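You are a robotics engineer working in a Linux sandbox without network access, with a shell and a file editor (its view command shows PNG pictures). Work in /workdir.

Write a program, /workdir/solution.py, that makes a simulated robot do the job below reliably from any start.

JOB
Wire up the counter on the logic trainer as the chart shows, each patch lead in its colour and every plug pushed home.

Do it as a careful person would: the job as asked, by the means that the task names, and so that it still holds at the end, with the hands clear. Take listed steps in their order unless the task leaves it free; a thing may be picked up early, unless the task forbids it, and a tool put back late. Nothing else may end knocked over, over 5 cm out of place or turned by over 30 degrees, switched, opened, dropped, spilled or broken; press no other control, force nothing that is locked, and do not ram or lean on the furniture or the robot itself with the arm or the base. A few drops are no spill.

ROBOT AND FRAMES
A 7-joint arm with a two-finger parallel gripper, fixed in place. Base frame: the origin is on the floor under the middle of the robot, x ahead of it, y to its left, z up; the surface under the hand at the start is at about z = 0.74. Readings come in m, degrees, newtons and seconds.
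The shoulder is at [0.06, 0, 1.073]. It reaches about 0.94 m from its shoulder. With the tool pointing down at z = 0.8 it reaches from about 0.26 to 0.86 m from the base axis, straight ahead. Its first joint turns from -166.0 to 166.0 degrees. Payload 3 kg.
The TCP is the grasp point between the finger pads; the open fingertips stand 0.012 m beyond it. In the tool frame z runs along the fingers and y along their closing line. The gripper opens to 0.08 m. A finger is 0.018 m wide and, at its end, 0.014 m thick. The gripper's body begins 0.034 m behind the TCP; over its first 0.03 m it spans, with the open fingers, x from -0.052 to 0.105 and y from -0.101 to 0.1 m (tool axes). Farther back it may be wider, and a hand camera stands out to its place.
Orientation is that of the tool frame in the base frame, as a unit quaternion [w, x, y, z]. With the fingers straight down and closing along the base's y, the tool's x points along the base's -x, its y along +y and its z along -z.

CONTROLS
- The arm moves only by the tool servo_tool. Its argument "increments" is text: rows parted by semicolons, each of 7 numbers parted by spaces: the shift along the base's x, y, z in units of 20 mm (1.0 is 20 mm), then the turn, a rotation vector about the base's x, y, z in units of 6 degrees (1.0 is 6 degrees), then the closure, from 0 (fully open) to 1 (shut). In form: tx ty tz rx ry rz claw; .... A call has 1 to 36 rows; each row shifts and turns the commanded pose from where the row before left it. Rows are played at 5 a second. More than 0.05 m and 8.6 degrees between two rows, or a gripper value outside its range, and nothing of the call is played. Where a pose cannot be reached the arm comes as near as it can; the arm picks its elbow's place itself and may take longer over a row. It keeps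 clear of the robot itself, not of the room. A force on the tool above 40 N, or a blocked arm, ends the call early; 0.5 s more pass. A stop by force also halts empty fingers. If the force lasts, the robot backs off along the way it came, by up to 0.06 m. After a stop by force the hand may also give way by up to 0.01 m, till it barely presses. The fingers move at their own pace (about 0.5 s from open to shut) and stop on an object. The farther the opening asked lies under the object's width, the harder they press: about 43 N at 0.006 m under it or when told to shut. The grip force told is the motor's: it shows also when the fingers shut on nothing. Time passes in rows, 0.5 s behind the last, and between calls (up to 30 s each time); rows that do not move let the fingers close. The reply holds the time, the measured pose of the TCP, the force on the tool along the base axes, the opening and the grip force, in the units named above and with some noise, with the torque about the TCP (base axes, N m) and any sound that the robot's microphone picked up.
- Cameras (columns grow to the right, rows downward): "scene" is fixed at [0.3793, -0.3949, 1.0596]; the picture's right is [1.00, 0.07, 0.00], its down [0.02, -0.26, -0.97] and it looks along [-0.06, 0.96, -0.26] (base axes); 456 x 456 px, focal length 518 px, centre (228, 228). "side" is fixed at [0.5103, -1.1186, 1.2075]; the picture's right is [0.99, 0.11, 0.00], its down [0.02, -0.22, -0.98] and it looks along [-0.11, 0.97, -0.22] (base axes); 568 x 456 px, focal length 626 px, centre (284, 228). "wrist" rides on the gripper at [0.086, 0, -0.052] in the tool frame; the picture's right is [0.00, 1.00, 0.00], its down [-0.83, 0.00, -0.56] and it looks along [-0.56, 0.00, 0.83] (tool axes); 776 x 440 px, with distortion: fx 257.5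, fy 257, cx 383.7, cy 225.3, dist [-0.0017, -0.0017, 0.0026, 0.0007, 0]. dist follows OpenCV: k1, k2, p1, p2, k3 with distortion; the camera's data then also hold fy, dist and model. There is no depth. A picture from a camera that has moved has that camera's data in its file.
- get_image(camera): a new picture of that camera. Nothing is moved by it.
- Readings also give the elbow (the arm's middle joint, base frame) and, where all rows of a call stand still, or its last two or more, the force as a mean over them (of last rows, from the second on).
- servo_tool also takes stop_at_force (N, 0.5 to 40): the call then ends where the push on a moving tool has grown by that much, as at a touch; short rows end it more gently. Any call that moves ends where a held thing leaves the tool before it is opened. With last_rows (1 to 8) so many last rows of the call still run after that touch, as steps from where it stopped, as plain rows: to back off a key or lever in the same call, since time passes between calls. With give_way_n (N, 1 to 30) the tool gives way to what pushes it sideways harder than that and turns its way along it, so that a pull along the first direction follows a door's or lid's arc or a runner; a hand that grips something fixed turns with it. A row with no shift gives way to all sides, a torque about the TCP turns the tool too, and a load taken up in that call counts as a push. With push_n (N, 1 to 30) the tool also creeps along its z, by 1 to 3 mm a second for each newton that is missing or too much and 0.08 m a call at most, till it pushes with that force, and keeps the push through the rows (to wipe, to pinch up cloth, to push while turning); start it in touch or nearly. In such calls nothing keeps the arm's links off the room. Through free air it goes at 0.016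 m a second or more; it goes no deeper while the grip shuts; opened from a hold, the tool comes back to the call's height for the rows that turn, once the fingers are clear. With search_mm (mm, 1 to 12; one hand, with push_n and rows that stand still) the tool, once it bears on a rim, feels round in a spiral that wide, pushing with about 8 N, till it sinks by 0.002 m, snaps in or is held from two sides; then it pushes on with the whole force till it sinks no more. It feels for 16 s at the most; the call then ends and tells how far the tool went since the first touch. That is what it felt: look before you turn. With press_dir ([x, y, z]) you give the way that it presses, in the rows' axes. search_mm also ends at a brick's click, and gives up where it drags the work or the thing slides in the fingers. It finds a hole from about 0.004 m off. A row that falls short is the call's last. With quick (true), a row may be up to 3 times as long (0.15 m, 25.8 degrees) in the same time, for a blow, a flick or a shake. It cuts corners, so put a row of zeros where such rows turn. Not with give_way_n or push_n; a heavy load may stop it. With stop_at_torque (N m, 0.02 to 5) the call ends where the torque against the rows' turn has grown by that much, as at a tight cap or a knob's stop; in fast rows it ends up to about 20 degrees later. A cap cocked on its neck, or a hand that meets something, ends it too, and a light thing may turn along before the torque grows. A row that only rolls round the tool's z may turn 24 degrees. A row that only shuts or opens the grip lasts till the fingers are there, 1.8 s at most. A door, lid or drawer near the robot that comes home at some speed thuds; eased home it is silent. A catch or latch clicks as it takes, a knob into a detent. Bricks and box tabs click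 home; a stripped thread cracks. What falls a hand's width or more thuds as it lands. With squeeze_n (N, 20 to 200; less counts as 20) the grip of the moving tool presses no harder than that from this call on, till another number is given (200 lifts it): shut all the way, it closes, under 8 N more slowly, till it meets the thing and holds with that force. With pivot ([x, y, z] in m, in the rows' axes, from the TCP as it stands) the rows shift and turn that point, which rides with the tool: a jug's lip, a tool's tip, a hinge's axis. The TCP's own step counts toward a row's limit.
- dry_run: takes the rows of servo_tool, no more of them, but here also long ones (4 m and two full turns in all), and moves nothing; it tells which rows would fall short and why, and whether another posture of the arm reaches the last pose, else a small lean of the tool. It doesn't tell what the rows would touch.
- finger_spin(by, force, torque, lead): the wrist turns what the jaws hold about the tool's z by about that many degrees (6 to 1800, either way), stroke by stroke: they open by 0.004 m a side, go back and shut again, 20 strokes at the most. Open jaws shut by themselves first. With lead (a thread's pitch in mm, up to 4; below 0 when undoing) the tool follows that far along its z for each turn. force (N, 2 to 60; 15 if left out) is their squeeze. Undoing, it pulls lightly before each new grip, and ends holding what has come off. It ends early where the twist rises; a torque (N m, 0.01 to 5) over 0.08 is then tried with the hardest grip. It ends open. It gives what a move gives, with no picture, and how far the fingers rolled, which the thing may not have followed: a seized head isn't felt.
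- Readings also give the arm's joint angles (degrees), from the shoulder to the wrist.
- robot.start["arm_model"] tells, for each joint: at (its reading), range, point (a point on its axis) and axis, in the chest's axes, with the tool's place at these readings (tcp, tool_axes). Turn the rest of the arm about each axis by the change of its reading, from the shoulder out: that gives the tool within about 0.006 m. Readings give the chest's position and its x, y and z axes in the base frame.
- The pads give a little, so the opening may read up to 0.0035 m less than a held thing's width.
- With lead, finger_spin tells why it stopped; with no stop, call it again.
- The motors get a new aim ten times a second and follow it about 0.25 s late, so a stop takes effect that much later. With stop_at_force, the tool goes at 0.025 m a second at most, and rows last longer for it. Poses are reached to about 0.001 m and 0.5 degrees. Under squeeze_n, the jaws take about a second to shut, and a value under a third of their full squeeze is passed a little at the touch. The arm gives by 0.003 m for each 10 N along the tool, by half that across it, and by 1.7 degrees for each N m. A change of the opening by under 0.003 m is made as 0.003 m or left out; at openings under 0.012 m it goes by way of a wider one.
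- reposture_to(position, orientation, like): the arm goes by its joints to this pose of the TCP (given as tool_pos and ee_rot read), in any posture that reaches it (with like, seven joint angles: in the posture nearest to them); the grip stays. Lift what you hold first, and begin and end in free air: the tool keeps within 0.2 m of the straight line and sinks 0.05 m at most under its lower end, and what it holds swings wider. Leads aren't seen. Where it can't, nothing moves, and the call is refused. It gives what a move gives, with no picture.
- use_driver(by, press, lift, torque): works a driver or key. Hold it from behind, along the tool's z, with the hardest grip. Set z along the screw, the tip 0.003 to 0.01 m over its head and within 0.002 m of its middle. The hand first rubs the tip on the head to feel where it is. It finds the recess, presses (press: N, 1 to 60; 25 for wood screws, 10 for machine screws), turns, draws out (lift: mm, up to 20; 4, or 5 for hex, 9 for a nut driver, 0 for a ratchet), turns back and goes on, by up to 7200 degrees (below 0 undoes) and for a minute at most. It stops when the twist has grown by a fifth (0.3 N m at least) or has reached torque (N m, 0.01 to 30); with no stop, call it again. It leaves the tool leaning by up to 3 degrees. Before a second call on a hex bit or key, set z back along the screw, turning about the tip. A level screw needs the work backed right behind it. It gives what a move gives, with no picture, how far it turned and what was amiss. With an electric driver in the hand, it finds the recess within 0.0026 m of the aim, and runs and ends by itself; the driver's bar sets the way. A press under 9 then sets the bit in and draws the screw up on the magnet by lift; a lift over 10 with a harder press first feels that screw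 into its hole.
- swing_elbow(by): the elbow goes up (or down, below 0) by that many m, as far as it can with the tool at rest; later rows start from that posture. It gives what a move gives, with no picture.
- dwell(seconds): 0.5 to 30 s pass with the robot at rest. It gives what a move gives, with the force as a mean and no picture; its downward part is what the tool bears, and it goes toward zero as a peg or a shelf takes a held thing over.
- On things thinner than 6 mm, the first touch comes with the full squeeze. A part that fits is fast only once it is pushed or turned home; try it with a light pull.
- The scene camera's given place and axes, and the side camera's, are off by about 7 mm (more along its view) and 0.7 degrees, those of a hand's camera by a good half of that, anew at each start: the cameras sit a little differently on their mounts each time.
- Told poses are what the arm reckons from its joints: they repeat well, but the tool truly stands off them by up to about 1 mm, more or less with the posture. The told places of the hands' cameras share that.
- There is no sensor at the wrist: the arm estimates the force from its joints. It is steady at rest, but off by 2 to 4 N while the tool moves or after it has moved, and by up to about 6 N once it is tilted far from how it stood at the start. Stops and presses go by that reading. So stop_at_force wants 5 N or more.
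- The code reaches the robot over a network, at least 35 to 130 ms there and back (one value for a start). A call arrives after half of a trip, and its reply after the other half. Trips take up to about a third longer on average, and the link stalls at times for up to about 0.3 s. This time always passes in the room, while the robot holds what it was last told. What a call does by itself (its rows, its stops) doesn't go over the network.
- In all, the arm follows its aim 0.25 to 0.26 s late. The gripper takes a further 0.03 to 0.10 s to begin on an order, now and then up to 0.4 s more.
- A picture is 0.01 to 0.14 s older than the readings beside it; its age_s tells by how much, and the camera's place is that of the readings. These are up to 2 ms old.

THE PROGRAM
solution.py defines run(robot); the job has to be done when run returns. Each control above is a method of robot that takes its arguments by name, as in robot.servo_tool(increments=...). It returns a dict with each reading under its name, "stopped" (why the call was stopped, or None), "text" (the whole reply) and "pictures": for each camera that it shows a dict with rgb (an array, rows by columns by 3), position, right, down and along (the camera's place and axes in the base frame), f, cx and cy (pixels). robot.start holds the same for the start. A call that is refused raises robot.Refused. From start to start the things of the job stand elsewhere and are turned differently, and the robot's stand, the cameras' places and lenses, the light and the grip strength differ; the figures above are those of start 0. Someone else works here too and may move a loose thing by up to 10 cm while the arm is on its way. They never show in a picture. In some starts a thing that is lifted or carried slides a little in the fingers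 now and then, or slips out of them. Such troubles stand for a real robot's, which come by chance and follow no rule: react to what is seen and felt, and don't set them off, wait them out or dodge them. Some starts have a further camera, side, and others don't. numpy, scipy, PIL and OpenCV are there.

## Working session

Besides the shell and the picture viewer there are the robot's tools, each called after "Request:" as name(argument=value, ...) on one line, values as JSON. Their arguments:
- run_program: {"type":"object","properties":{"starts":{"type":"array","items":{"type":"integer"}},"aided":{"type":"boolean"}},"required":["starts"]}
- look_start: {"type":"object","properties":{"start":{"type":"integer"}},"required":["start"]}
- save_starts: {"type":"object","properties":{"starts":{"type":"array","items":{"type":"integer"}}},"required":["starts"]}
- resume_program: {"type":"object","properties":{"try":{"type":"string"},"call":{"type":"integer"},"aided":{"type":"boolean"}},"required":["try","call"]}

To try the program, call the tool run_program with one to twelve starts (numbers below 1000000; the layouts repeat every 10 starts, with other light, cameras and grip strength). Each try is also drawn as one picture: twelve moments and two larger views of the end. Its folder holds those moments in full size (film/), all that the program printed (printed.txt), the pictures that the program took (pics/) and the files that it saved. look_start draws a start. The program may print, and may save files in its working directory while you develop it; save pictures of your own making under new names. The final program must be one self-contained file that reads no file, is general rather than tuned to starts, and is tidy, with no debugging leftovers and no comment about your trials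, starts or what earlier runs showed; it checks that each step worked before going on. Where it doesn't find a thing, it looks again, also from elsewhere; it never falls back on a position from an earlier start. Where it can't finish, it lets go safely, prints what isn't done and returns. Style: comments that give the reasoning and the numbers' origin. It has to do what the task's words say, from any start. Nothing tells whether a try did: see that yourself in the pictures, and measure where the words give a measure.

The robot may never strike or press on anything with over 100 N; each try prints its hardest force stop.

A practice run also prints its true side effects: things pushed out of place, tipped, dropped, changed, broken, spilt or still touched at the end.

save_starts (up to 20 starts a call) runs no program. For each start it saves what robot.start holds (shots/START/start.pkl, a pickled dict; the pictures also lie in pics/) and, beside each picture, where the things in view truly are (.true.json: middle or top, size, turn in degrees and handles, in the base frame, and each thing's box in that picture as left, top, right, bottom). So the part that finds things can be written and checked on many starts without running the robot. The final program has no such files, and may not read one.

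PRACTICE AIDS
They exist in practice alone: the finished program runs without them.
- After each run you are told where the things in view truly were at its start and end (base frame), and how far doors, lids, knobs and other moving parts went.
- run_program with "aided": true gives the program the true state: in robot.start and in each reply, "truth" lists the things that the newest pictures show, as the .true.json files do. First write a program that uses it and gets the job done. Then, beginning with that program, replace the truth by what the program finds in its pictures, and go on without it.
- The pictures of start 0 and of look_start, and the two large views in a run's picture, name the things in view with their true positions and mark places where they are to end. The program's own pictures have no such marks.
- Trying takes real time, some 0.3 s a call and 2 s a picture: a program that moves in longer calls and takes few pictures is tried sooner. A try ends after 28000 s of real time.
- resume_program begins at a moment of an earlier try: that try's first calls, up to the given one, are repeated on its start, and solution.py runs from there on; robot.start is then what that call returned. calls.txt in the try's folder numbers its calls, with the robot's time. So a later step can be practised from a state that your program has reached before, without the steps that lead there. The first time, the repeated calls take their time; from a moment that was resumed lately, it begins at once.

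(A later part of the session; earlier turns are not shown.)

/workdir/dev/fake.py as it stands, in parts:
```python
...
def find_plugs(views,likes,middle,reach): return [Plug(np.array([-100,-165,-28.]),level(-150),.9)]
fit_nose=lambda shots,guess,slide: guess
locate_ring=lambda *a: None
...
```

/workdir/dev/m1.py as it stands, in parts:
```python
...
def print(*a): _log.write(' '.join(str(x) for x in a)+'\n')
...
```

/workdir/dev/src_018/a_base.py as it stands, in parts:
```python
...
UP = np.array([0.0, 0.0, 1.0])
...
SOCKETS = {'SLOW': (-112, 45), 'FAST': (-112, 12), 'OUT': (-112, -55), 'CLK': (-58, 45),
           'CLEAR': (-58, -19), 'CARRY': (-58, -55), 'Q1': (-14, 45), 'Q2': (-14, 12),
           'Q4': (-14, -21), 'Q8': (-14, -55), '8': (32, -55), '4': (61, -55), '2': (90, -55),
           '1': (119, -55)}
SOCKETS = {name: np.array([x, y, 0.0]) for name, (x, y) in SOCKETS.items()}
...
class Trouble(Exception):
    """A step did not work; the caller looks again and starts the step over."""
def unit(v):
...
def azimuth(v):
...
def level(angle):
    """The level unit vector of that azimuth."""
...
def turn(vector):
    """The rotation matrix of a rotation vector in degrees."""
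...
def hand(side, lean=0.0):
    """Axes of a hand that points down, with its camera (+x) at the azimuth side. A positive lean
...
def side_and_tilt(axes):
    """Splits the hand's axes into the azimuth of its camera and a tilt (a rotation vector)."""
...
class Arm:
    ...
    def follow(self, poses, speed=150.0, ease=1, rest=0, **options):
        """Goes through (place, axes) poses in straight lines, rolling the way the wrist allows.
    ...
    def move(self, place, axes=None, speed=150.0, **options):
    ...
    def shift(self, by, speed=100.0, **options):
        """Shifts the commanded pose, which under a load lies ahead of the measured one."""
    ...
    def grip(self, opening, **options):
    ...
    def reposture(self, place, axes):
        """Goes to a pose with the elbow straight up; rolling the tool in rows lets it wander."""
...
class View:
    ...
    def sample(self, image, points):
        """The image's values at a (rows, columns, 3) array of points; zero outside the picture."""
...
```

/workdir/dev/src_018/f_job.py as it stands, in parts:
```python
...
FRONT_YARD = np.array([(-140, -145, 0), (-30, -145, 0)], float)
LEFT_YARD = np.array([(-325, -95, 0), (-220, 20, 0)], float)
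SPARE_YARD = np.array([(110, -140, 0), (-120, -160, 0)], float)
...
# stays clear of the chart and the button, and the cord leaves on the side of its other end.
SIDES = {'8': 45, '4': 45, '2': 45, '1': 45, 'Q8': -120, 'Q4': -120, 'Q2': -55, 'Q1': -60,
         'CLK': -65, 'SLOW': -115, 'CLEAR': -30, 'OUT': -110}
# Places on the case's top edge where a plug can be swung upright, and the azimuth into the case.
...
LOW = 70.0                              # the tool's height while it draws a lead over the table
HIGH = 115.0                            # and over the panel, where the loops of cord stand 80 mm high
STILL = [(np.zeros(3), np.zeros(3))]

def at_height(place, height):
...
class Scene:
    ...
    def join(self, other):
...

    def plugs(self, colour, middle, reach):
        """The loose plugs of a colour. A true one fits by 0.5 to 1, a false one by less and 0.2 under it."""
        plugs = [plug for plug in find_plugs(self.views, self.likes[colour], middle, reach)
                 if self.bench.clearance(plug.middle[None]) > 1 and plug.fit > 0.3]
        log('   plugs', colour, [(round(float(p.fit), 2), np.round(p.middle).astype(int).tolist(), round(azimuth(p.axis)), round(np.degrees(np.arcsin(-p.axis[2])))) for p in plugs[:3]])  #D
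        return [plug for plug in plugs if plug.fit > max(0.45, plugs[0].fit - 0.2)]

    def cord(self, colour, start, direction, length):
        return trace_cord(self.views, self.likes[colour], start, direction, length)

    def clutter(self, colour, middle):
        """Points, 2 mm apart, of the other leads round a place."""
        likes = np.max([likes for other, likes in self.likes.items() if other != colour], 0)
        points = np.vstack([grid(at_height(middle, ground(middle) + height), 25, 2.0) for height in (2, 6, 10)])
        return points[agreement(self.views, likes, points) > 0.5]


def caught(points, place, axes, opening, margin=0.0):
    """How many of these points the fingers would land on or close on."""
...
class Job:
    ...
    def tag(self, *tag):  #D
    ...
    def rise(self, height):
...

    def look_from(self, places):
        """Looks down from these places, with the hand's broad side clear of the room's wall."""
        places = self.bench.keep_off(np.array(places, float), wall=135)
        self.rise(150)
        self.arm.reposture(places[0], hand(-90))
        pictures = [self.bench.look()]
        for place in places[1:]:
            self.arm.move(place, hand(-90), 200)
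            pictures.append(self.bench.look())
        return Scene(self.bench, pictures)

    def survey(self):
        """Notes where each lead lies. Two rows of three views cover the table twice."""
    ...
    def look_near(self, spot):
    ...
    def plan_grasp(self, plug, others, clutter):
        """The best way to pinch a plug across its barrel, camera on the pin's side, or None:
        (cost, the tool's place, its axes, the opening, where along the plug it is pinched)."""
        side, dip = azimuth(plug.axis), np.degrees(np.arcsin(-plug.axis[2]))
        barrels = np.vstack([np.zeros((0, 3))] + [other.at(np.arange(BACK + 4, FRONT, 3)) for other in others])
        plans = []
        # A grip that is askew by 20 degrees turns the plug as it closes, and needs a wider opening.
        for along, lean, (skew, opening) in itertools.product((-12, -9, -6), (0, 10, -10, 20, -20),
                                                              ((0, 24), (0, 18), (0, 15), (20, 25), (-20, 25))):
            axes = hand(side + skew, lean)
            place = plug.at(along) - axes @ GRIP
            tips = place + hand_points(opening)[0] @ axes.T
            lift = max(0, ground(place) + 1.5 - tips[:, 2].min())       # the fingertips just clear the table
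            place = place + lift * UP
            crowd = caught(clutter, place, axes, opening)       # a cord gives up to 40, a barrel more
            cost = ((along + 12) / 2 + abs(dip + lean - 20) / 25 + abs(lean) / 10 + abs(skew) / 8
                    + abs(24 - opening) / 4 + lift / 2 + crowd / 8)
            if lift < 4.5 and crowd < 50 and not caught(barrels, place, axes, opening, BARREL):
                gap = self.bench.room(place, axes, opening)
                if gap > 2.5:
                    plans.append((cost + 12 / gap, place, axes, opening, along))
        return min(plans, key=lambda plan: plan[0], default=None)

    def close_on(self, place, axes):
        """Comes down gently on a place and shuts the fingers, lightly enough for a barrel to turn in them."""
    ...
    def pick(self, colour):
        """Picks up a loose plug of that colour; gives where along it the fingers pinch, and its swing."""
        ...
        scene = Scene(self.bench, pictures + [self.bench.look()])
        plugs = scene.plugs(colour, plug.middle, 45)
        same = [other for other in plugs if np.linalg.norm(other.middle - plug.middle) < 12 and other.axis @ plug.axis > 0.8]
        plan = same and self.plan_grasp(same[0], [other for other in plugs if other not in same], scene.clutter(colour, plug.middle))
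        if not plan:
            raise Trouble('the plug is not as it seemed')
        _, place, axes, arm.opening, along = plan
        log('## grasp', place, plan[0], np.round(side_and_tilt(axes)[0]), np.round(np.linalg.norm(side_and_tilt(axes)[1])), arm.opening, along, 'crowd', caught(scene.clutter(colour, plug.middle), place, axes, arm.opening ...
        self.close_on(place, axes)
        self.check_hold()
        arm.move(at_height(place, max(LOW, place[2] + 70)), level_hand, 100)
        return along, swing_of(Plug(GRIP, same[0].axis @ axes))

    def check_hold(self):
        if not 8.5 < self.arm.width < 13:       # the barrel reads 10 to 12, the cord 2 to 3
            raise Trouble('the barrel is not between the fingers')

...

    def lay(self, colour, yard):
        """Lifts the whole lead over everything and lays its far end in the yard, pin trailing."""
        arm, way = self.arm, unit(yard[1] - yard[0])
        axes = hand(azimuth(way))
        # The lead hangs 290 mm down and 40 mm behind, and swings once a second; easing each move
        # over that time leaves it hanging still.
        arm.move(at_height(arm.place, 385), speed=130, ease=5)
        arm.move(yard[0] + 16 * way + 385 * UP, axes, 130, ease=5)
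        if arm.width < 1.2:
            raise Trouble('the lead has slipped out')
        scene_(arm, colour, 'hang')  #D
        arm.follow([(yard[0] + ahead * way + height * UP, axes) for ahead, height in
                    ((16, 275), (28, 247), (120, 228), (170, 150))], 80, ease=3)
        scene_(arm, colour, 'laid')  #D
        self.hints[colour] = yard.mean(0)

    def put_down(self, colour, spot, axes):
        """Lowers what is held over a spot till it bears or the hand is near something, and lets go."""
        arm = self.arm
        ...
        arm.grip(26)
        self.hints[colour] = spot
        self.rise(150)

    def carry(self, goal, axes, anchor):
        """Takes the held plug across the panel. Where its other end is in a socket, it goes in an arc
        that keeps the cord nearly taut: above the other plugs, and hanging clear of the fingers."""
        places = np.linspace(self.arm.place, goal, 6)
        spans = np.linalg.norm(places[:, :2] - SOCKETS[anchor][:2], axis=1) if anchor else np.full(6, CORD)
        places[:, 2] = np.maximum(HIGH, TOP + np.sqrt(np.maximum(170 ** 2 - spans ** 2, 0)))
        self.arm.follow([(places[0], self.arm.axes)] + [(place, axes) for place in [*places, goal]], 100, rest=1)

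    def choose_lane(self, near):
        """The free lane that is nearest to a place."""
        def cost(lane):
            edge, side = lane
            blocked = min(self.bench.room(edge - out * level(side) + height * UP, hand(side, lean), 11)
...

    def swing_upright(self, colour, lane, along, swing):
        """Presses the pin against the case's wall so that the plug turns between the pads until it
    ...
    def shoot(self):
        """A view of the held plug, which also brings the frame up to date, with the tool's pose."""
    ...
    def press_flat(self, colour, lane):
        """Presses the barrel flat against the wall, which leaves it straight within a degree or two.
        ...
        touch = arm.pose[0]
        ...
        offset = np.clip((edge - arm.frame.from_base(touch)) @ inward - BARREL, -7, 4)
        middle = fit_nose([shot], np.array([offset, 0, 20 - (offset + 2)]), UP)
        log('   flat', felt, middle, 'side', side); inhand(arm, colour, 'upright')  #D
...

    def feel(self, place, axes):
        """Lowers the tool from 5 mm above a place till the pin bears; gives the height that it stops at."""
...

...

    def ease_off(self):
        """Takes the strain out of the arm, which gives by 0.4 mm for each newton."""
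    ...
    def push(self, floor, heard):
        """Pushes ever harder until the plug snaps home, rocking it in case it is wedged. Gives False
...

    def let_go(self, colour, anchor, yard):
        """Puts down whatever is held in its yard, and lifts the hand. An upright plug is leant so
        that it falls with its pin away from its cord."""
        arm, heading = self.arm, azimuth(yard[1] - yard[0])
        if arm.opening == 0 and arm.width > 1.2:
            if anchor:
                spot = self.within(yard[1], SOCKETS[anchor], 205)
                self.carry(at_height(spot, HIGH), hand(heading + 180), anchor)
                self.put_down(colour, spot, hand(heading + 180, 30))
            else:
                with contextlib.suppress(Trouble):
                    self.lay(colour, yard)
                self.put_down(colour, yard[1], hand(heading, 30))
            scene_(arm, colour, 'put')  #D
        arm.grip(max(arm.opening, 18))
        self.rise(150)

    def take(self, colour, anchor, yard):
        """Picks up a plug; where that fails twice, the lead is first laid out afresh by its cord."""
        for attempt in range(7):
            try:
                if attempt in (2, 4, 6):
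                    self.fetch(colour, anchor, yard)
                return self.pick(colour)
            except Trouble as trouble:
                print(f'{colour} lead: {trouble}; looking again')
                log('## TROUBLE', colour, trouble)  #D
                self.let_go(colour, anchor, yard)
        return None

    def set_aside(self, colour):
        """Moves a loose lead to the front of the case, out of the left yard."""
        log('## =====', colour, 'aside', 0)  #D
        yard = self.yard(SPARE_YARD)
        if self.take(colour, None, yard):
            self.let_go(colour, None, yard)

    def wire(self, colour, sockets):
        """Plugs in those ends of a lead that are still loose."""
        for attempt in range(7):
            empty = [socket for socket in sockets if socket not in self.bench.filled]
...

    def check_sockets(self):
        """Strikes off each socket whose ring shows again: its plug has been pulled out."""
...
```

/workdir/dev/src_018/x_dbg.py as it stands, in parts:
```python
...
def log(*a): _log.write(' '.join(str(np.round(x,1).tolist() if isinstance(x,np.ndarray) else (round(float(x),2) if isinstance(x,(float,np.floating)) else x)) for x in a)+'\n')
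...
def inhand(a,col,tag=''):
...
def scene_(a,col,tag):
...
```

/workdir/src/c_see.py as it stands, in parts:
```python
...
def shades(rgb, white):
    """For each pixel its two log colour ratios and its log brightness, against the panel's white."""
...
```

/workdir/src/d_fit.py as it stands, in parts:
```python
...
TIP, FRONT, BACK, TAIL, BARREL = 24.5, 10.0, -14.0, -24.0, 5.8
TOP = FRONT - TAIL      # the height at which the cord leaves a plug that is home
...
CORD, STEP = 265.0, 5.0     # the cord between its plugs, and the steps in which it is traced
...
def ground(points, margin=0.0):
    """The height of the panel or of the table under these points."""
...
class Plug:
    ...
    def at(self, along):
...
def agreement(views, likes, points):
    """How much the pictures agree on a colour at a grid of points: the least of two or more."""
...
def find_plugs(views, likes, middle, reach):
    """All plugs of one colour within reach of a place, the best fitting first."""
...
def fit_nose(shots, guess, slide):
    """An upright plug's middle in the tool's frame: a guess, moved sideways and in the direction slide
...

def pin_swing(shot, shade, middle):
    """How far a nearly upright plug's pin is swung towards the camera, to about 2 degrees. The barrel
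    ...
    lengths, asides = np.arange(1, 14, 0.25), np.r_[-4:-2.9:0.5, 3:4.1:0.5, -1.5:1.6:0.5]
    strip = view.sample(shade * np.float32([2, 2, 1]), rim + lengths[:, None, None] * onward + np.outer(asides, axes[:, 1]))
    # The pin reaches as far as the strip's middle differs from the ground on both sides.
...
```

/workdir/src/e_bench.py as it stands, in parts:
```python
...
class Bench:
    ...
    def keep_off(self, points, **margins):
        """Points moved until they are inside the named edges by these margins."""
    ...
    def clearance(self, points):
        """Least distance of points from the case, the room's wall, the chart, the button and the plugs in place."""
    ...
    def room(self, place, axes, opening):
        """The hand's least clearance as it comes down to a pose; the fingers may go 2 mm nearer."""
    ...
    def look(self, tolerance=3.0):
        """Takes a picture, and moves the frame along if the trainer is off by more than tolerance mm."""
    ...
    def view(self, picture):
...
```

```bash
cd /workdir; python3 - <<'E'
f='src/f_job.py'; s=open(f).read()
def sub(a,b):
    global s
    assert s.count(a)==1,(a,s.count(a)); s=s.replace(a,b)
def between(a,b,new):
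    global s
    i=s.index(a); j=s.index(b,i); s=s[:i]+new+s[j:]
sub("""SIDES = {'8': 45, '4': 45, '2': 45, '1': 45, 'Q8': -120, 'Q4': -120, 'Q2': -55, 'Q1': -60,
         'CLK': -65, 'SLOW'""","""SIDES = {'8': 45, '4': 45, '2': -45, '1': -45, 'Q8': -120, 'Q4': -120, 'Q2': 0, 'Q1': 0,
         'CLK': 0, 'SLOW'""")
between("    def plugs(self, colour, middle, reach):","    def cord(",'''    def plugs(self, colour, middle, reach):
        """The loose plugs of a colour. A true one fits by 0.6 to 1, a false one by less and 0.2 under it,
        and it lies within a cord's length of its lead's other end."""
        anchors = [SOCKETS[socket] for socket, lead in self.bench.filled.items() if lead == colour]
        plugs = [plug for plug in find_plugs(self.views, self.likes[colour], middle, reach)
                 if self.bench.clearance(plug.middle[None]) > 1 and plug.fit > 0.3
                 and all(np.linalg.norm(plug.middle - anchor) < CORD - TAIL for anchor in anchors)]
        log('   plugs', colour, [(round(float(p.fit), 2), np.round(p.middle).astype(int).tolist(), round(azimuth(p.axis)), round(np.degrees(np.arcsin(-p.axis[2])))) for p in plugs[:3]])  #D
        return [plug for plug in plugs[:2 - len(anchors)] if plug.fit > max(0.5, plugs[0].fit - 0.2)]

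''')
sub("agreement(self.views, likes, points) > 0.5]","agreement(self.views, likes, points) > 0.4]")
sub("    def look_from(self",'''    def withdraw(self):
        """Lifts the open hand clear. Where a loop of cord has hooked onto a finger, it backs out sideways."""
        arm = self.arm
        self.rise(min(arm.place[2] + 30, 150))
        for way in (1, -1, -1, 1):
            if arm.place[2] > 145 or arm.move(at_height(arm.place, 150), speed=25, stop_at_force=6):
                return
            log('## hooked', arm.place, arm.force); scene_(arm, '', 'hooked')  #D
            arm.shift(40 * way * level(side_and_tilt(arm.axes)[0]) - np.clip(arm.place[2] - 60, 0, 20) * UP, 25, stop_at_force=8)

    def look_from(self''')
sub("""        # A grip that is askew by 20 degrees turns the plug as it closes, and needs a wider opening.
        for along, lean, (skew, opening) in itertools.product((-12, -9, -6), (0, 10, -10, 20, -20),""",
"""        # A pinch at -10 leaves the barrel's front half free for the wall, and 8 mm of it between the pads.
        # A grip that is askew by 20 degrees turns the plug as it closes, and needs a wider opening.
        for along, lean, (skew, opening) in itertools.product((-12, -10, -8, -6), (0, 10, -10, 20, -20),""")
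sub("cost = ((along + 12) / 2 +","cost = (abs(along + 10) / 2 +")
sub("""        self.close_on(place, axes)
        self.check_hold()
        arm.move(at_height(place, max(LOW""","""        self.close_on(place, axes)
        if not self.has_barrel():
            arm.grip(plan[3])
            raise Trouble('the fingers missed the barrel')
        arm.move(at_height(place, max(LOW""")
between("    def check_hold(self):","    def lay(self",'''    def has_barrel(self):
        return 8.5 < self.arm.width < 13        # the barrel reads 10 to 12, the cord 2 to 3

    def check_hold(self):
        if not self.has_barrel():
            raise Trouble('the barrel has slipped from the fingers')

    def pinch_cord(self, colour):
        """Takes a loose lead by its cord, as near to a plug as may be."""
        arm = self.arm
        self.tag(colour, 'fetch')  #D
        scene, spot = self.survey(), self.hints[colour]
        if spot is None:
            raise Trouble('the lead is not found')
        scene.join(self.look_near(spot))
        plugs = scene.plugs(colour, spot, 150)
        cords = [scene.cord(colour, plug.at(TAIL), -plug.axis, 160) for plug in plugs]
        plans = []
        for cord in cords:
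            log('   cord', len(cord), np.round(cord[::6]).astype(int).tolist())  #D
            own = np.vstack([plug.at(np.arange(BACK, TIP, 3)) for plug in plugs] + [other for other in cords if other is not cord])
            for i in range(3, len(cord) - 2):
                way = unit(cord[i - 2] - cord[i + 2])
                place = at_height(cord[i], max(cord[i, 2] + 4, ground(cord[i]) + 12.5))
                clutter = scene.clutter(colour, place)
                for side, opening in itertools.product((0, 180), (18, 12)):
                    axes = hand(azimuth(way) + side)
                    gap = self.bench.room(place, axes, opening)
                    if gap > 2.5 and abs(way[2]) < 0.75:
                        crowd = caught(clutter, place, axes, opening, 1) + 15 * caught(own, place, axes, opening, 3)
                        # The random part keeps a second try off the very spot where the first one failed.
                        plans.append((i * STEP / 30 + side / 180 + (18 - opening) / 4 + crowd / 4 + 15 / gap
                                      + self.random.uniform(0, 1), place, axes, opening))
        if not plans:
            raise Trouble('no free stretch of its cord is seen')
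        _, place, axes, arm.opening = min(plans, key=lambda plan: plan[0])
        log('## pinch', place, side_and_tilt(axes)[0], arm.opening, min(plans, key=lambda plan: plan[0])[0])  #D
        arm.reposture(at_height(place, 150), axes)
        self.close_on(place, axes)
        if arm.width < 1.2:
            raise Trouble('the cord is not between the fingers')

    def sides(self, socket, lean=0.0):
        """The camera's azimuths that leave the hand room at a socket, the best one first."""
        sides = [SIDES[socket] + change for change in (0, 45, -45, -90)]
        return [side for side in sides if self.bench.room(SOCKETS[socket] + SEATED * UP, hand(side, lean), 18) > 2.5] or sides[:1]

    def pull(self):
        """Pulls the held plug out of its socket, which it leaves after 12 mm. A tight one lifts the
        case instead, which is then set down again and False is given."""
        arm, heard, start = self.arm, len(self.arm.heard), self.arm.place
        arm.shift(18 * UP, 10, give_way_n=3)
        log('## pulled', arm.place - start, arm.force, arm.heard[heard:])  #D
        if 'pop' not in arm.heard[heard:]:
            arm.move(start, speed=10)
        return 'pop' in arm.heard[heard:]

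    def unplug(self, colour, socket):
        """Takes a plug out again by its barrel. A finger may land on its cord, so all sides are tried."""
        arm, place = self.arm, SOCKETS[socket] + SEATED * UP
        self.tag(colour, 'unplug')  #D
        for side in self.sides(socket):
            arm.opening, axes = 18, hand(side)
            arm.reposture(at_height(place, 150), axes)
            arm.move(at_height(place, 85), axes, 60, rest=1)
            self.bench.look(tolerance=0)
            arm.move(place, axes, 25, stop_at_force=8)
            log('## unplug', socket, side, arm.place)  #D
            if arm.place[2] < SEATED + 4:
                arm.grip(0, squeeze_n=200)
                if self.has_barrel() and self.pull():
                    del self.bench.filled[socket]
                    return
                arm.grip(18)
            self.withdraw()
        raise Trouble(f'the plug in {socket} does not come out')

    def draw_out(self, colour, yard):
        """Draws the held lead slowly out from among the others and lays it in its yard. Where it
        catches, it is eased and drawn from another side; 7 N would not yet move a plug or the case."""
        arm, start = self.arm, self.arm.place
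        self.rise(start[2] + 30)
        for aside in ((0, 0, 0), (-80, 0, 0), (80, -40, 0), (0, -90, 0)):
            if arm.move(at_height(start + aside, HANGING), speed=25, stop_at_force=7):
                self.let_go(colour, None, yard)
                return
            log('## caught', arm.place, arm.force); scene_(arm, colour, 'caught')  #D
            arm.shift(-np.clip(arm.place[2] - HIGH, 0, 50) * UP)
        self.put_down(colour, arm.place, arm.axes)

''')
sub("at_height(arm.place, 385), speed=130","at_height(arm.place, HANGING), speed=130")
sub("16 * way + 385 * UP","16 * way + HANGING * UP")
sub("STILL = [","""HANGING = 385.0                         # where a whole lead hangs clear above those loops
SEATED = 27.0                           # the tool's height at a plug that is home
STILL = [""")
sub("""        self.hints[colour] = spot
        self.rise(150)
""","""        self.hints[colour] = spot
        self.withdraw()
""")
between("    def carry(self","    def choose_lane",'''    def carry(self, goal, axes, anchor):
        """Takes the held plug across the panel. A first plug goes low, which draws its other end least
        towards the case. A second one goes in an arc that keeps the cord nearly taut: above the
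        other plugs, and hanging clear of the fingers."""
        places = np.linspace(self.arm.place, goal, 6)
        places[:, 2] = HIGH - 20
        if anchor:
            spans = np.linalg.norm(places[:, :2] - SOCKETS[anchor][:2], axis=1)
            places[:, 2] = np.maximum(HIGH, TOP + np.sqrt(np.maximum(170 ** 2 - spans ** 2, 0)))
        self.arm.follow([(places[0], self.arm.axes)] + [(place, axes) for place in [*places, goal]], 100, rest=1)

''')
sub("np.array([offset, 0, 20 - (offset + 2)])","np.array([offset, 0, 17 - offset])")
between("    def feel(self","    def ease_off",'''    def straighten(self, colour, lane):
        """Presses the plug flat and checks the result; gives what press_flat does, and the swing that is left.
        Things on the table can pass for the pin, so a swing counts only if a second view shows it too."""
        for _ in range(2):
            shot, middle = self.press_flat(colour, lane)
            swing = pin_swing(shot, self.bench.white, middle)
            log('   swing', swing)  #D
            if abs(swing) > 4:
                self.arm.move(self.arm.place + 25 * self.arm.axes[:, 1] + 15 * UP, speed=80, rest=1)
                swing = np.median([0, swing, pin_swing(self.shoot(), self.bench.white, middle)])
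                log('## swing', swing); inhand(self.arm, colour, 'upright')  #D
            if swing < 7:
                break
        # A weak grip lets the plug turn too far; the hand makes up for that by leaning.
        return shot, middle, swing if swing < -4 else 0.0

    def feel(self, place, axes):
        """Lowers the tool from 5 mm above a place till the pin bears; gives the height that it stops at."""
        arm = self.arm
        height = max(place[2] + 5, arm.place[2] + 3)
        arm.follow([(at_height(arm.place, height), axes), (at_height(place, height), axes)], 30, rest=1)
        arm.shift((place[2] - 10 - height) * UP, 8, stop_at_force=7)
        return arm.place[2]

    def insert(self, colour, socket, anchor, shot, middle, swing):
        """Pushes the upright plug home; if that fails, it is lifted out again and False is given."""
        arm, side = self.arm, self.sides(socket, -swing)[0]
        # From here on the plug's middle is in the plug's own axes, which stand upright as the hand leans.
        upright, axes, twist = hand(side), hand(side, -swing), turn([0, swing, 0])
        middle = (middle + FRONT * UP) @ twist - FRONT * UP
        aim = SOCKETS[socket] - upright @ (middle + TIP * UP)      # the tool's place when the tip is at the socket's mouth
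        self.carry(aim + 14 * UP, axes, anchor)
        self.check_hold()
        self.tag(colour, 'hover')  #D
        shots = [shot, self.shoot()]
        inhand(arm, colour, 'hover')  #D
        # A picture gives only the ray on which the plug lies. Touching the panel beside the socket, where
        # the fingers miss the neighbours, tells how far the plug stands out, and so its place on that ray.
        spots = sorted((aim + 7 * level(side + angle) for angle in (0, 180, 90, -90)),
                       key=lambda spot: -min(self.bench.room(spot, axes, 11), 6))
        floor = self.feel(spots[0] + 2 * UP, axes)
        if floor > aim[2] + 3.5:        # a cord under the pin would feel like that
            floor = min(floor, self.feel(spots[1] + 2 * UP, axes))
        guess = np.array([middle[0] - (floor - aim[2]), 0, floor - TIP])
        arm.move(at_height(arm.place, floor + 8), axes, 40, rest=1)
        self.check_hold()
        self.tag(colour, 'touch')  #D
        shots.append(self.shoot())
        middle = fit_nose([(view, place, tool @ twist) for view, place, tool in shots], guess, np.array([1.0, 0, 0]))
        mouth = locate_ring(shots[1][0], SOCKETS[socket], 2.0)
        aim = (SOCKETS[socket] if mouth is None else mouth) - upright @ (middle + TIP * UP)
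        log('   touch', middle, 'side', side, 'ring', None if mouth is None else mouth - SOCKETS[socket])  #D
        heard = len(arm.heard)
        # The mouth takes a pin that is 2 mm off, and it sinks by a millimetre or more where it does.
        for off in ((0, 0), (2.5, 0), (-2.5, 0), (5, 0), (-5, 0), (0, 2.5), (0, -2.5)):
            depth = floor - self.feel(aim + upright[:, :2] @ off, axes)
            log('   felt', off, 'depth', depth, 'hand', (arm.place - aim) @ upright)  #D
            if depth > 1.2 and self.push(floor, heard):
                break
            floor -= 0.2        # each touch pushes the plug back that far in the fingers
        self.tag(colour, 'in'); self.bench.look(); inhand(arm, colour, 'in ' + arm.heard[heard:])  #D
        pressed = arm.place[2]
        self.ease_off()
        self.ease_off()
        log('   sprang', arm.place[2] - pressed, arm.force)  #D
        # A plug that is home stays there within 0.6 mm; one that springs back has cord under its barrel.
        if 'snap' not in arm.heard[heard:] or (arm.place[2] > pressed + 1.2 and self.pull()):
            arm.shift(30 * UP, 50)
            self.rise(HIGH)
            return False
        self.bench.filled[socket] = colour
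        arm.grip(18)
        self.withdraw()
        scene_(arm, colour, 'up')  #D
        return True

''')
between("    def let_go(self","    def check_sockets",'''    def let_go(self, colour, anchor, yard):
        """Puts down whatever is held in its yard, and lifts the hand. An upright plug is leant so
        that it falls with its pin away from its cord."""
        arm = self.arm
        if arm.opening == 0 and arm.width > 1.2:
            if anchor:      # 205 mm from its socket the cord lies straight but slack
                heading = azimuth(yard.mean(0) - SOCKETS[anchor])
                spot = self.bench.keep_off(SOCKETS[anchor] + 205 * level(heading), front=50, wall=95)
                self.carry(at_height(spot, HIGH), hand(heading), anchor)
            else:
                heading, spot = azimuth(yard[1] - yard[0]), yard[1]
                with contextlib.suppress(Trouble):
                    self.lay(colour, yard)
            self.put_down(colour, spot, hand(heading, 30))
            scene_(arm, colour, 'put')  #D
        else:
            arm.grip(max(arm.opening, 18))
            self.withdraw()

    def take(self, colour, anchor, yard):
        """Picks up a plug. Where that fails twice, the whole lead is laid out afresh and None is given."""
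        for _ in range(2):
            try:
                return self.pick(colour)
            except Trouble as trouble:
                print(f'{colour} lead: {trouble}')
                log('## TROUBLE', colour, trouble)  #D
                self.let_go(colour, anchor, yard)
        try:
            if anchor:
                self.unplug(colour, anchor)
            else:
                self.pinch_cord(colour)
            self.draw_out(colour, yard)
        except Trouble as trouble:
            print(f'{colour} lead: {trouble}')
            log('## TROUBLE', colour, trouble)  #D
            self.let_go(colour, anchor, yard)
        return None

    def set_aside(self, colour):
        """Moves a loose lead to the front of the case, out of the left yard."""
        log('## =====', colour, 'aside', 0)  #D
        yard = self.yard(SPARE_YARD)
        if self.take(colour, None, yard):
            self.let_go(colour, None, yard)

    def plug_in(self, colour, socket, anchor):
        """One try at putting a loose plug into a socket; the lead's other end is in anchor, or loose."""
        yard = self.yard(FRONT_YARD if (anchor or socket).isdigit() else LEFT_YARD)
        grasp = self.take(colour, anchor, yard)
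        if not grasp:
            return
        try:
            if not anchor:
                self.lay(colour, yard)
            lane = self.choose_lane(SOCKETS[anchor] if anchor else yard[0] + 200 * unit(yard[1] - yard[0]))
            self.swing_upright(colour, lane, *grasp)
            if not self.insert(colour, socket, anchor, *self.straighten(colour, lane)):
                raise Trouble('it does not go home')
        except Trouble as trouble:
            print(f'{colour} plug for {socket}: {trouble}')
            log('## TROUBLE', colour, socket, trouble)  #D
            self.let_go(colour, anchor, yard)

    def wire(self, colour, sockets):
        """Plugs in those ends of a lead that are still loose."""
        for attempt in range(10):
            empty = [socket for socket in sockets if socket not in self.bench.filled]
            if not empty:
                return
            log('## =====', colour, empty[0], attempt)  #D
            heard = len(self.arm.heard)
            self.plug_in(colour, empty[0], next((socket for socket in sockets if socket not in empty), None))
            if 'pop' in self.arm.heard[heard:]:
                self.check_sockets()

''')
open(f,'w').write(s)
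f='src/d_fit.py'; s=open(f).read()
sub("def pin_swing(shot, shade, middle):","def pin_swing(shot, white, middle):")
sub("    strip = view.sample(shade * np.float32([2, 2, 1]), rim + lengths[:, None, None] * onward + np.outer(asides, axes[:, 1]))",
"    points = rim + lengths[:, None, None] * onward + np.outer(asides, axes[:, 1])\n    strip = view.sample(shades(view.rgb, white), points) * [2, 2, 1]")
open(f,'w').write(s)
E
./build.sh; sed -i 's/^fit_nose=lambda/pin_swing=lambda *a,c=itertools.cycle([0,-12,-10,15,14,1,0]): next(c)\nfit_nose=lambda/' dev/fake.py; python3 dev/fake.py; grep -cE 'TROUBLE' /tmp/fk/log.txt; grep -E '^## (END|TROUBLE|swing)|touch' /tmp/fk/log.txt | head -40; tail -2 /tmp/fk/log.txt
```

```text
1351 ../solution.py
0
   touch [-4.7, 0.0, 21.7] side 45 ring None
## swing -10.0
   touch [0.9, 0.0, 22.0] side -120 ring None
## swing 14.0
   touch [-4.7, 0.0, 21.7] side 45 ring None
   touch [-4.7, 0.0, 21.7] side -120 ring None
   touch [-4.7, 0.0, 21.7] side 0 ring None
## swing -10.0
   touch [0.9, 0.0, 22.0] side -45 ring None
## swing 14.0
   touch [-4.7, 0.0, 21.7] side 0 ring None
   touch [-4.7, 0.0, 21.7] side -45 ring None
   touch [-4.7, 0.0, 21.7] side 0 ring None
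## swing -10.0
   touch [0.9, 0.0, 22.0] side -115 ring None
## swing 14.0
   touch [-4.7, 0.0, 21.7] side -30 ring None
   touch [-4.7, 0.0, 21.7] side -110 ring None
## END 12
  578 serv 959.7 [110.0, -70.0, 150.0] -90 0 F [0.0, 0.0, 0.0] w 18.0 q [0, 0, 0, 0, 0, 0, 12] 16s  
## END 12
```

```bash
cd /workdir; cp -r src dev/src_020
```

```text
(no output)
```

Request:
run_program(starts=[46,47,48,49,53,54], aided=true)

```text
start 46: the program ran to its end; ended at 1242 s after 664 calls; force stops 1, the hardest at 40 N; side effects: none; picture: runs/020_start46/film.png
truly, at the start (base frame, m): white patch lead middle [0.645, 0.312, 0.742]; white patch plug middle [0.555, 0.29, 0.746], turned -65.0 degrees; white patch plug middle [0.57, 0.257, 0.746], turned -65.0 degrees; black patch lead middle [0.317, 0.753, 0.744]; black patch plug middle [0.245, 0.694, 0.746], turned -40.0 degrees; black patch plug middle [0.273, 0.671, 0.746], turned -40.0 degrees; red patch lead middle [0.246, 0.73, 0.742]; red patch plug middle [0.155, 0.709, 0.746], turned -66.0 degrees; red patch plug middle [0.169, 0.676, 0.746], turned -66.0 degrees; yellow patch lead middle [0.599, 0.437, 0.742]; yellow patch plug middle [0.514, 0.398, 0.746], turned -54.0 degrees; yellow patch plug middle [0.535, 0.369, 0.746], turned -54.0 degrees; green patch lead middle [0.145, 0.581, 0.742]; green patch plug middle [0.212, 0.517, 0.746], turned 57.0 degrees; green patch plug middle [0.231, 0.547, 0.746], turned 57.0 degrees; blue patch lead middle [0.31, 0.356, 0.742]
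truly, at the end (base frame, m): white patch lead middle [0.37, 0.631, 0.802]; white patch plug middle [0.41, 0.622, 0.785], turned 81.0 degrees; white patch plug middle [0.376, 0.664, 0.785], turned -43.0 degrees; black patch lead middle [0.334, 0.631, 0.807]; black patch plug middle [0.298, 0.601, 0.785], turned -104.0 degrees; black patch plug middle [0.36, 0.582, 0.785], turned -2.0 degrees; red patch lead middle [0.475, 0.499, 0.808]; red patch plug middle [0.443, 0.421, 0.785], turned -35.0 degrees; red patch plug middle [0.438, 0.587, 0.785], turned -62.0 degrees; yellow patch lead middle [0.461, 0.509, 0.829]; yellow patch plug middle [0.425, 0.444, 0.785], turned -33.0 degrees; yellow patch plug middle [0.412, 0.567, 0.786], turned 28.0 degrees; green patch lead middle [0.378, 0.521, 0.793]; green patch plug middle [0.407, 0.466, 0.785], turned 91.0 degrees; green patch plug middle [0.386, 0.546, 0.785], turned -43.0 degrees; blue patch lead middle [0.407, 0.533, 0.811]
red plug for Q1: it does not go home

start 47: the program ran to its end; ended at 1051 s after 584 calls; force stops 0; side effects: none; picture: runs/020_start47/film.png
truly, at the start (base frame, m): white patch lead middle [0.537, 0.262, 0.742]; white patch plug middle [0.445, 0.253, 0.746], turned -73.0 degrees; white patch plug middle [0.455, 0.219, 0.746], turned -73.0 degrees; black patch lead middle [0.124, 0.663, 0.742]; black patch plug middle [0.085, 0.578, 0.746], turned -14.0 degrees; black patch plug middle [0.12, 0.57, 0.746], turned -14.0 degrees; red patch lead middle [0.207, 0.811, 0.742]; red patch plug middle [0.117, 0.786, 0.746], turned -64.0 degrees; red patch plug middle [0.133, 0.754, 0.746], turned -64.0 degrees; yellow patch lead middle [0.461, 0.337, 0.742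]; yellow patch plug middle [0.377, 0.298, 0.746], turned -54.0 degrees; yellow patch plug middle [0.398, 0.269, 0.746], turned -54.0 degrees; green patch lead middle [0.08, 0.495, 0.742]; green patch plug middle [0.161, 0.449, 0.746], turned 71.0 degrees; green patch plug middle [0.172, 0.483, 0.746], turned 71.0 degrees; blue patch lead middle [0.344, 0.306, 0.742]
truly, at the end (base frame, m): white patch lead middle [0.309, 0.577, 0.851]; white patch plug middle [0.278, 0.622, 0.785], turned -98.0 degrees; white patch plug middle [0.318, 0.586, 0.785], turned 35.0 degrees; black patch lead middle [0.216, 0.569, 0.81]; black patch plug middle [0.275, 0.538, 0.785], turned 6.0 degrees; black patch plug middle [0.211, 0.548, 0.785], turned -26.0 degrees; red patch lead middle [0.351, 0.473, 0.806]; red patch plug middle [0.382, 0.393, 0.785], turned -23.0 degrees; red patch plug middle [0.351, 0.556, 0.785], turned 81.0 degrees; yellow patch lead middle [0.386, 0.485, 0.835]; yellow patch plug middle [0.361, 0.412, 0.785], turned -26.0 degrees; yellow patch plug middle [0.329, 0.532, 0.785], turned 59.0 degrees; green patch lead middle [0.306, 0.481, 0.795]; green patch plug middle [0.339, 0.432, 0.785], turned 101.0 degrees; green patch plug middle [0.307, 0.507, 0.785], turned -34.0 degrees; blue patch lead middle [0.284, 0.48, 0.803]

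start 48: the program ran to its end; ended at 1414 s after 763 calls; force stops 0; side effects: none; picture: runs/020_start48/film.png
truly, at the start (base frame, m): white patch lead middle [0.477, 0.359, 0.743]; white patch plug middle [0.405, 0.3, 0.746], turned -39.0 degrees; white patch plug middle [0.434, 0.277, 0.746], turned -39.0 degrees; black patch lead middle [0.199, 0.757, 0.742]; black patch plug middle [0.129, 0.706, 0.746], turned -36.0 degrees; black patch plug middle [0.158, 0.685, 0.746], turned -36.0 degrees; red patch lead middle [0.112, 0.702, 0.742]; red patch plug middle [0.065, 0.635, 0.746], turned -45.0 degrees; red patch plug middle [0.09, 0.61, 0.746], turned -45.0 degrees; yellow patch lead middle [0.497, 0.496, 0.742]; yellow patch plug middle [0.436, 0.424, 0.746], turned -21.0 degrees; yellow patch plug middle [0.469, 0.411, 0.746], turned -21.0 degrees; green patch lead middle [0.025, 0.541, 0.742]; green patch plug middle [0.112, 0.507, 0.746], turned 80.0 degrees; green patch plug middle [0.118, 0.543, 0.746], turned 80.0 degrees; blue patch lead middle [0.366, 0.324, 0.742]
truly, at the end (base frame, m): white patch lead middle [0.236, 0.67, 0.805]; white patch plug middle [0.287, 0.631, 0.785], turned 32.0 degrees; white patch plug middle [0.251, 0.672, 0.785], turned -40.0 degrees; black patch lead middle [0.229, 0.625, 0.849]; black patch plug middle [0.176, 0.606, 0.785], turned -56.0 degrees; black patch plug middle [0.239, 0.589, 0.785], turned -1.0 degrees; red patch lead middle [0.323, 0.504, 0.804]; red patch plug middle [0.328, 0.432, 0.785], turned 68.0 degrees; red patch plug middle [0.316, 0.598, 0.785], turned 81.0 degrees; yellow patch lead middle [0.259, 0.513, 0.823]; yellow patch plug middle [0.291, 0.576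, 0.785], turned 36.0 degrees; yellow patch plug middle [0.309, 0.454, 0.785], turned 8.0 degrees; green patch lead middle [0.314, 0.529, 0.809]; green patch plug middle [0.266, 0.555, 0.785], turned -97.0 degrees; green patch plug middle [0.29, 0.476, 0.785], turned 69.0 degrees; blue patch lead middle [0.287, 0.544, 0.826]
red lead: the plug is not as it seemed
red lead: the plug is not as it seemed

start 49: the program ran to its end; ended at 14 s after 10 calls; force stops 0; side effects: none; picture: runs/020_start49/film.png
truly, at the start (base frame, m): white patch lead middle [0.623, 0.265, 0.742]; white patch plug middle [0.53, 0.259, 0.746], turned -75.0 degrees; white patch plug middle [0.54, 0.224, 0.746], turned -75.0 degrees; black patch lead middle [0.271, 0.713, 0.742]; black patch plug middle [0.203, 0.649, 0.746], turned -36.0 degrees; black patch plug middle [0.232, 0.628, 0.746], turned -36.0 degrees; red patch lead middle [0.15, 0.656, 0.742]; red patch plug middle [0.059, 0.634, 0.746], turned -65.0 degrees; red patch plug middle [0.075, 0.601, 0.746], turned -65.0 degrees; yellow patch lead middle [0.573, 0.425, 0.742]; yellow patch plug middle [0.506, 0.371, 0.746], turned -31.0 degrees; yellow patch plug middle [0.537, 0.353, 0.746], turned -31.0 degrees; green patch lead middle [0.136, 0.491, 0.742]; green patch plug middle [0.213, 0.44, 0.746], turned 68.0 degrees; green patch plug middle [0.227, 0.473, 0.746], turned 68.0 degrees; blue patch lead middle [0.358, 0.301, 0.742]
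truly, at the end (base frame, m): white patch lead middle [0.623, 0.265, 0.742]; white patch plug middle [0.53, 0.259, 0.746], turned -75.0 degrees; white patch plug middle [0.54, 0.224, 0.746], turned -75.0 degrees; black patch lead middle [0.271, 0.713, 0.742]; black patch plug middle [0.203, 0.649, 0.746], turned -36.0 degrees; black patch plug middle [0.232, 0.628, 0.746], turned -36.0 degrees; red patch lead middle [0.15, 0.656, 0.742]; red patch plug middle [0.059, 0.634, 0.746], turned -65.0 degrees; red patch plug middle [0.075, 0.601, 0.746], turned -65.0 degrees; yellow patch lead middle [0.573, 0.425, 0.742]; yellow patch plug middle [0.506, 0.371, 0.746], turned -31.0 degrees; yellow patch plug middle [0.537, 0.353, 0.746], turned -31.0 degrees; green patch lead middle [0.136, 0.491, 0.742]; green patch plug middle [0.213, 0.44, 0.746], turned 68.0 degrees; green patch plug middle [0.227, 0.473, 0.746], turned 68.0 degrees; blue patch lead middle [0.358, 0.301, 0.742]
Not done: no lead is wired, as too few sockets are seen.

start 53: the program ran to its end; ended at 1542 s after 847 calls; force stops 0; side effects: none; picture: runs/020_start53/film.png
truly, at the start (base frame, m): white patch lead middle [0.648, 0.438, 0.742]; white patch plug middle [0.555, 0.436, 0.746], turned -78.0 degrees; white patch plug middle [0.563, 0.4, 0.746], turned -78.0 degrees; black patch lead middle [0.226, 0.78, 0.742]; black patch plug middle [0.153, 0.754, 0.746], turned -54.0 degrees; black patch plug middle [0.174, 0.725, 0.746], turned -54.0 degrees; red patch lead middle [0.136, 0.749, 0.742]; red patch plug middle [0.099, 0.699, 0.746], turned -69.0 degrees; red patch plug middle [0.112, 0.666, 0.746], turned -69.0 degrees; yellow patch lead middle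 [0.509, 0.418, 0.742]; yellow patch plug middle [0.437, 0.374, 0.746], turned -63.0 degrees; yellow patch plug middle [0.453, 0.342, 0.746], turned -63.0 degrees; green patch lead middle [0.02, 0.586, 0.742]; green patch plug middle [0.105, 0.549, 0.746], turned 78.0 degrees; green patch plug middle [0.113, 0.584, 0.746], turned 78.0 degrees; blue patch lead middle [0.257, 0.386, 0.742]
truly, at the end (base frame, m): white patch lead middle [0.298, 0.688, 0.864]; white patch plug middle [0.259, 0.687, 0.785], turned -98.0 degrees; white patch plug middle [0.298, 0.65, 0.785], turned 55.0 degrees; black patch lead middle [0.236, 0.644, 0.821]; black patch plug middle [0.191, 0.614, 0.785], turned -50.0 degrees; black patch plug middle [0.255, 0.603, 0.785], turned 5.0 degrees; red patch lead middle [0.385, 0.551, 0.835]; red patch plug middle [0.331, 0.62, 0.785], turned -125.0 degrees; red patch plug middle [0.36, 0.457, 0.785], turned -178.0 degrees; yellow patch lead middle [0.361, 0.536, 0.828]; yellow patch plug middle [0.339, 0.477, 0.785], turned 111.0 degrees; yellow patch plug middle [0.308, 0.596, 0.785], turned 58.0 degrees; green patch lead middle [0.277, 0.543, 0.792]; green patch plug middle [0.318, 0.496, 0.785], turned 102.0 degrees; green patch plug middle [0.286, 0.572, 0.785], turned -33.0 degrees; blue patch lead middle [0.283, 0.554, 0.805]
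blue lead: no loose plug is found
blue lead: no loose plug is found
blue lead: the plug is not as it seemed
blue plug for Q8: the plug did not meet the wall
red lead: the plug lies too near to something
red lead: the plug lies too near to something

start 54: the program ran to its end; ended at 1113 s after 589 calls; force stops 0; side effects: none; picture: runs/020_start54/film.png
truly, at the start (base frame, m): white patch lead middle [0.509, 0.002, 0.742]; white patch plug middle [0.429, 0.048, 0.746], turned -109.0 degrees; white patch plug middle [0.417, 0.015, 0.746], turned -109.0 degrees; black patch lead middle [0.635, 0.498, 0.742]; black patch plug middle [0.544, 0.516, 0.746], turned -90.0 degrees; black patch plug middle [0.544, 0.48, 0.746], turned -90.0 degrees; red patch lead middle [0.495, 0.57, 0.742]; red patch plug middle [0.404, 0.588, 0.746], turned -90.0 degrees; red patch plug middle [0.404, 0.552, 0.746], turned -90.0 degrees; yellow patch lead middle [0.684, 0.105, 0.742]; yellow patch plug middle [0.59, 0.121, 0.746], turned -72.0 degrees; yellow patch plug middle [0.601, 0.087, 0.746], turned -72.0 degrees; green patch lead middle [0.439, 0.458, 0.742]; green patch plug middle [0.395, 0.376, 0.746], turned -17.0 degrees; green patch plug middle [0.429, 0.365, 0.746], turned -17.0 degrees; blue patch lead middle [0.418, 0.088, 0.742]
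truly, at the end (base frame, m): white patch lead middle [0.603, 0.363, 0.844]; white patch plug middle [0.611, 0.418, 0.785], turned -138.0 degrees; white patch plug middle [0.617, 0.364, 0.785], turned -8.0 degrees; black patch lead middle [0.512, 0.402, 0.818]; black patch plug middle [0.554, 0.357, 0.785], turned 33.0 degrees; black patch plug middle [0.512, 0.406, 0.785], turned -46.0 degrees; red patch lead middle [0.612, 0.228, 0.837]; red patch plug middle [0.539, 0.177, 0.786], turned -42.0 degrees; red patch plug middle [0.622, 0.321, 0.785], turned -2.0 degrees; yellow patch lead middle [0.606, 0.247, 0.834]; yellow patch plug middle [0.535, 0.205, 0.785], turned -47.0 degrees; yellow patch plug middle [0.59, 0.317, 0.785], turned -4.0 degrees; green patch lead middle [0.582, 0.266, 0.81]; green patch plug middle [0.557, 0.313, 0.785], turned -135.0 degrees; green patch plug middle [0.532, 0.234, 0.785], turned 55.0 degrees; blue patch lead middle [0.512, 0.278, 0.803]
```

```bash
cd /workdir; cat runs/020_start49/log.txt | cut -c1-200; ls runs/020_start49/pics; python3 - <<'E'
import glob,cv2,numpy as np
fs=sorted(f for f in glob.glob('/workdir/runs/020_start49/pics/*wrist*.png'))
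ims=[cv2.resize(cv2.imread(f),None,fx=.8,fy=.8) for f in fs]
while len(ims)%2: ims.append(ims[0]*0)
cv2.imwrite('/workdir/view/out.png',np.vstack([np.hstack(ims[i:i+2]) for i in range(0,len(ims),2)]))
E
for s in 46 47 48 53 54; do echo "== $s"; grep -E '^## (=====|TROUBLE|END|EMPTY|trainer|pinch|lost|swing|hooked|caught|unplug|pulled)' runs/020_start$s/log.txt | cut -c1-110 | tr '\n' ';' | sed 's/## //g; s/===== //g'; echo; done
```

```text
  1 repo 3.0 [-0.0, -60.2, 279.6] -90 20 F [0.7, 0.6, -0.3] w 80.1 q [46, 11, 14, 105, 5, 83, 20] 4s  
  3 serv 5.4 [-0.2, -49.6, 111.0] -90 25 F [1.7, 1.5, -0.2] w 80.1 q [46, 28, 13, 107, 1, 70, 18] 8s  
  5 serv 7.3 [20.3, 9.7, 90.8] -130 0 F [0.2, -1.0, -0.7] w 80.1 q [52, 25, 4, 117, -3, 38, 57] 11s  
  7 serv 11.3 [-39.1, -10.4, 90.2] 0 0 F [0.9, -1.7, -0.5] w 80.1 q [35, 29, 28, 116, -21, 40, -54] 16s  
  9 serv 14.4 [1.6, -80.5, 100.4] 90 0 F [1.5, 1.2, 0.6] w 80.1 q [10, 22, 50, 132, -28, 37, -140] 21s  
000_scene.json
000_scene.png
000_side.json
000_side.png
000_wrist.json
000_wrist.png
002_wrist.json
002_wrist.png
005_wrist.json
005_wrist.png
007_wrist.json
007_wrist.png
010_wrist.json
010_wrist.png
012_wrist.json
012_wrist.png
== 46
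green 4 0;swing -5.05;green Q4 1;swing -3.32;blue 8 0;blue Q8 1;black aside 0;red Q1 0;swing 6.66;TROUBLE red Q1 it does not go home;red Q1 1;red 1 2;yellow Q2 0;yellow 2 1;white CLK 0;white SLOW 1;black CLEAR 0;black OUT 1;END 12;
== 47
green 4 0;green Q4 1;swing -3.42;blue 8 0;swing -1.91;blue Q8 1;black aside 0;red Q1 0;red 1 1;yellow Q2 0;yellow 2 1;swing 0.0;white CLK 0;white SLOW 1;black CLEAR 0;black OUT 1;END 12;
== 48
green 4 0;green Q4 1;blue 8 0;swing -3.01;blue Q8 1;swing -1.9;black aside 0;red Q1 0;red 1 1;EMPTY 1;red 1 2;TROUBLE red the plug is not as it seemed;TROUBLE red the plug is not as it seemed;unplug Q1 0 [-16.1, 45.7, 27.4];pulled [1.8, -1.3, 9.4] [0.4, -3.6, -16.6] ;trainer slid [0.9, 1.7, 0.0] -0.78 0.71;unplug Q1 45 [-15.4, 46.7, 26.0];pulled [0.1, -2.3, 10.8] [0.7, -2.9, -15.5] ;unplug Q1 -45 [-14.4, 45.7, 28.3];pulled [0.7, -0.6, 11.0] [-1.8, -3.5, -14.1] ;red Q1 3;trainer slid [0.8, 0.7, 0.0] -0.65 0.81;red 1 4;swing -9.82;yellow Q2 0;yellow 2 1;swing 0.0;white CLK 0;white SLOW 1;swing -4.04;black CLEAR 0;black OUT 1;END 12;
== 53
green 4 0;swing 25.0;swing 25.0;green Q4 1;swing 25.0;swing 25.0;blue 8 0;blue Q8 1;TROUBLE blue no loose plug is found;TROUBLE blue no loose plug is found;unplug 8 45 [32.5, -55.6, 27.6];pulled [-0.3, 0.8, 17.7] [-1.6, -3.6, -0.7] pop;caught [32.9, -54.8, 146.8] [-0.7, -2.3, 0.4];caught not seen;blue 8 2;blue Q8 3;TROUBLE blue the plug is not as it seemed;TROUBLE blue Q8 the plug did not meet the wall;blue Q8 4;swing -3.01;black aside 0;red Q1 0;swing -17.27;red 1 1;TROUBLE red the plug lies too near to something;TROUBLE red the plug lies too near to something;unplug Q1 0 [-13.7, 44.1, 27.3];pulled [0.2, 0.5, 18.2] [-2.2, -1.4, -0.8] pop;red Q1 2;red 1 3;yellow Q2 0;yellow 2 1;swing 1.86;white CLK 0;white SLOW 1;black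 CLEAR 0;black OUT 1;END 12;
== 54
green 4 0;green Q4 1;swing -5.05;blue 8 0;blue Q8 1;black aside 0;red Q1 0;red 1 1;yellow Q2 0;yellow 2 1;white CLK 0;white SLOW 1;black CLEAR 0;black OUT 1;END 12;
```

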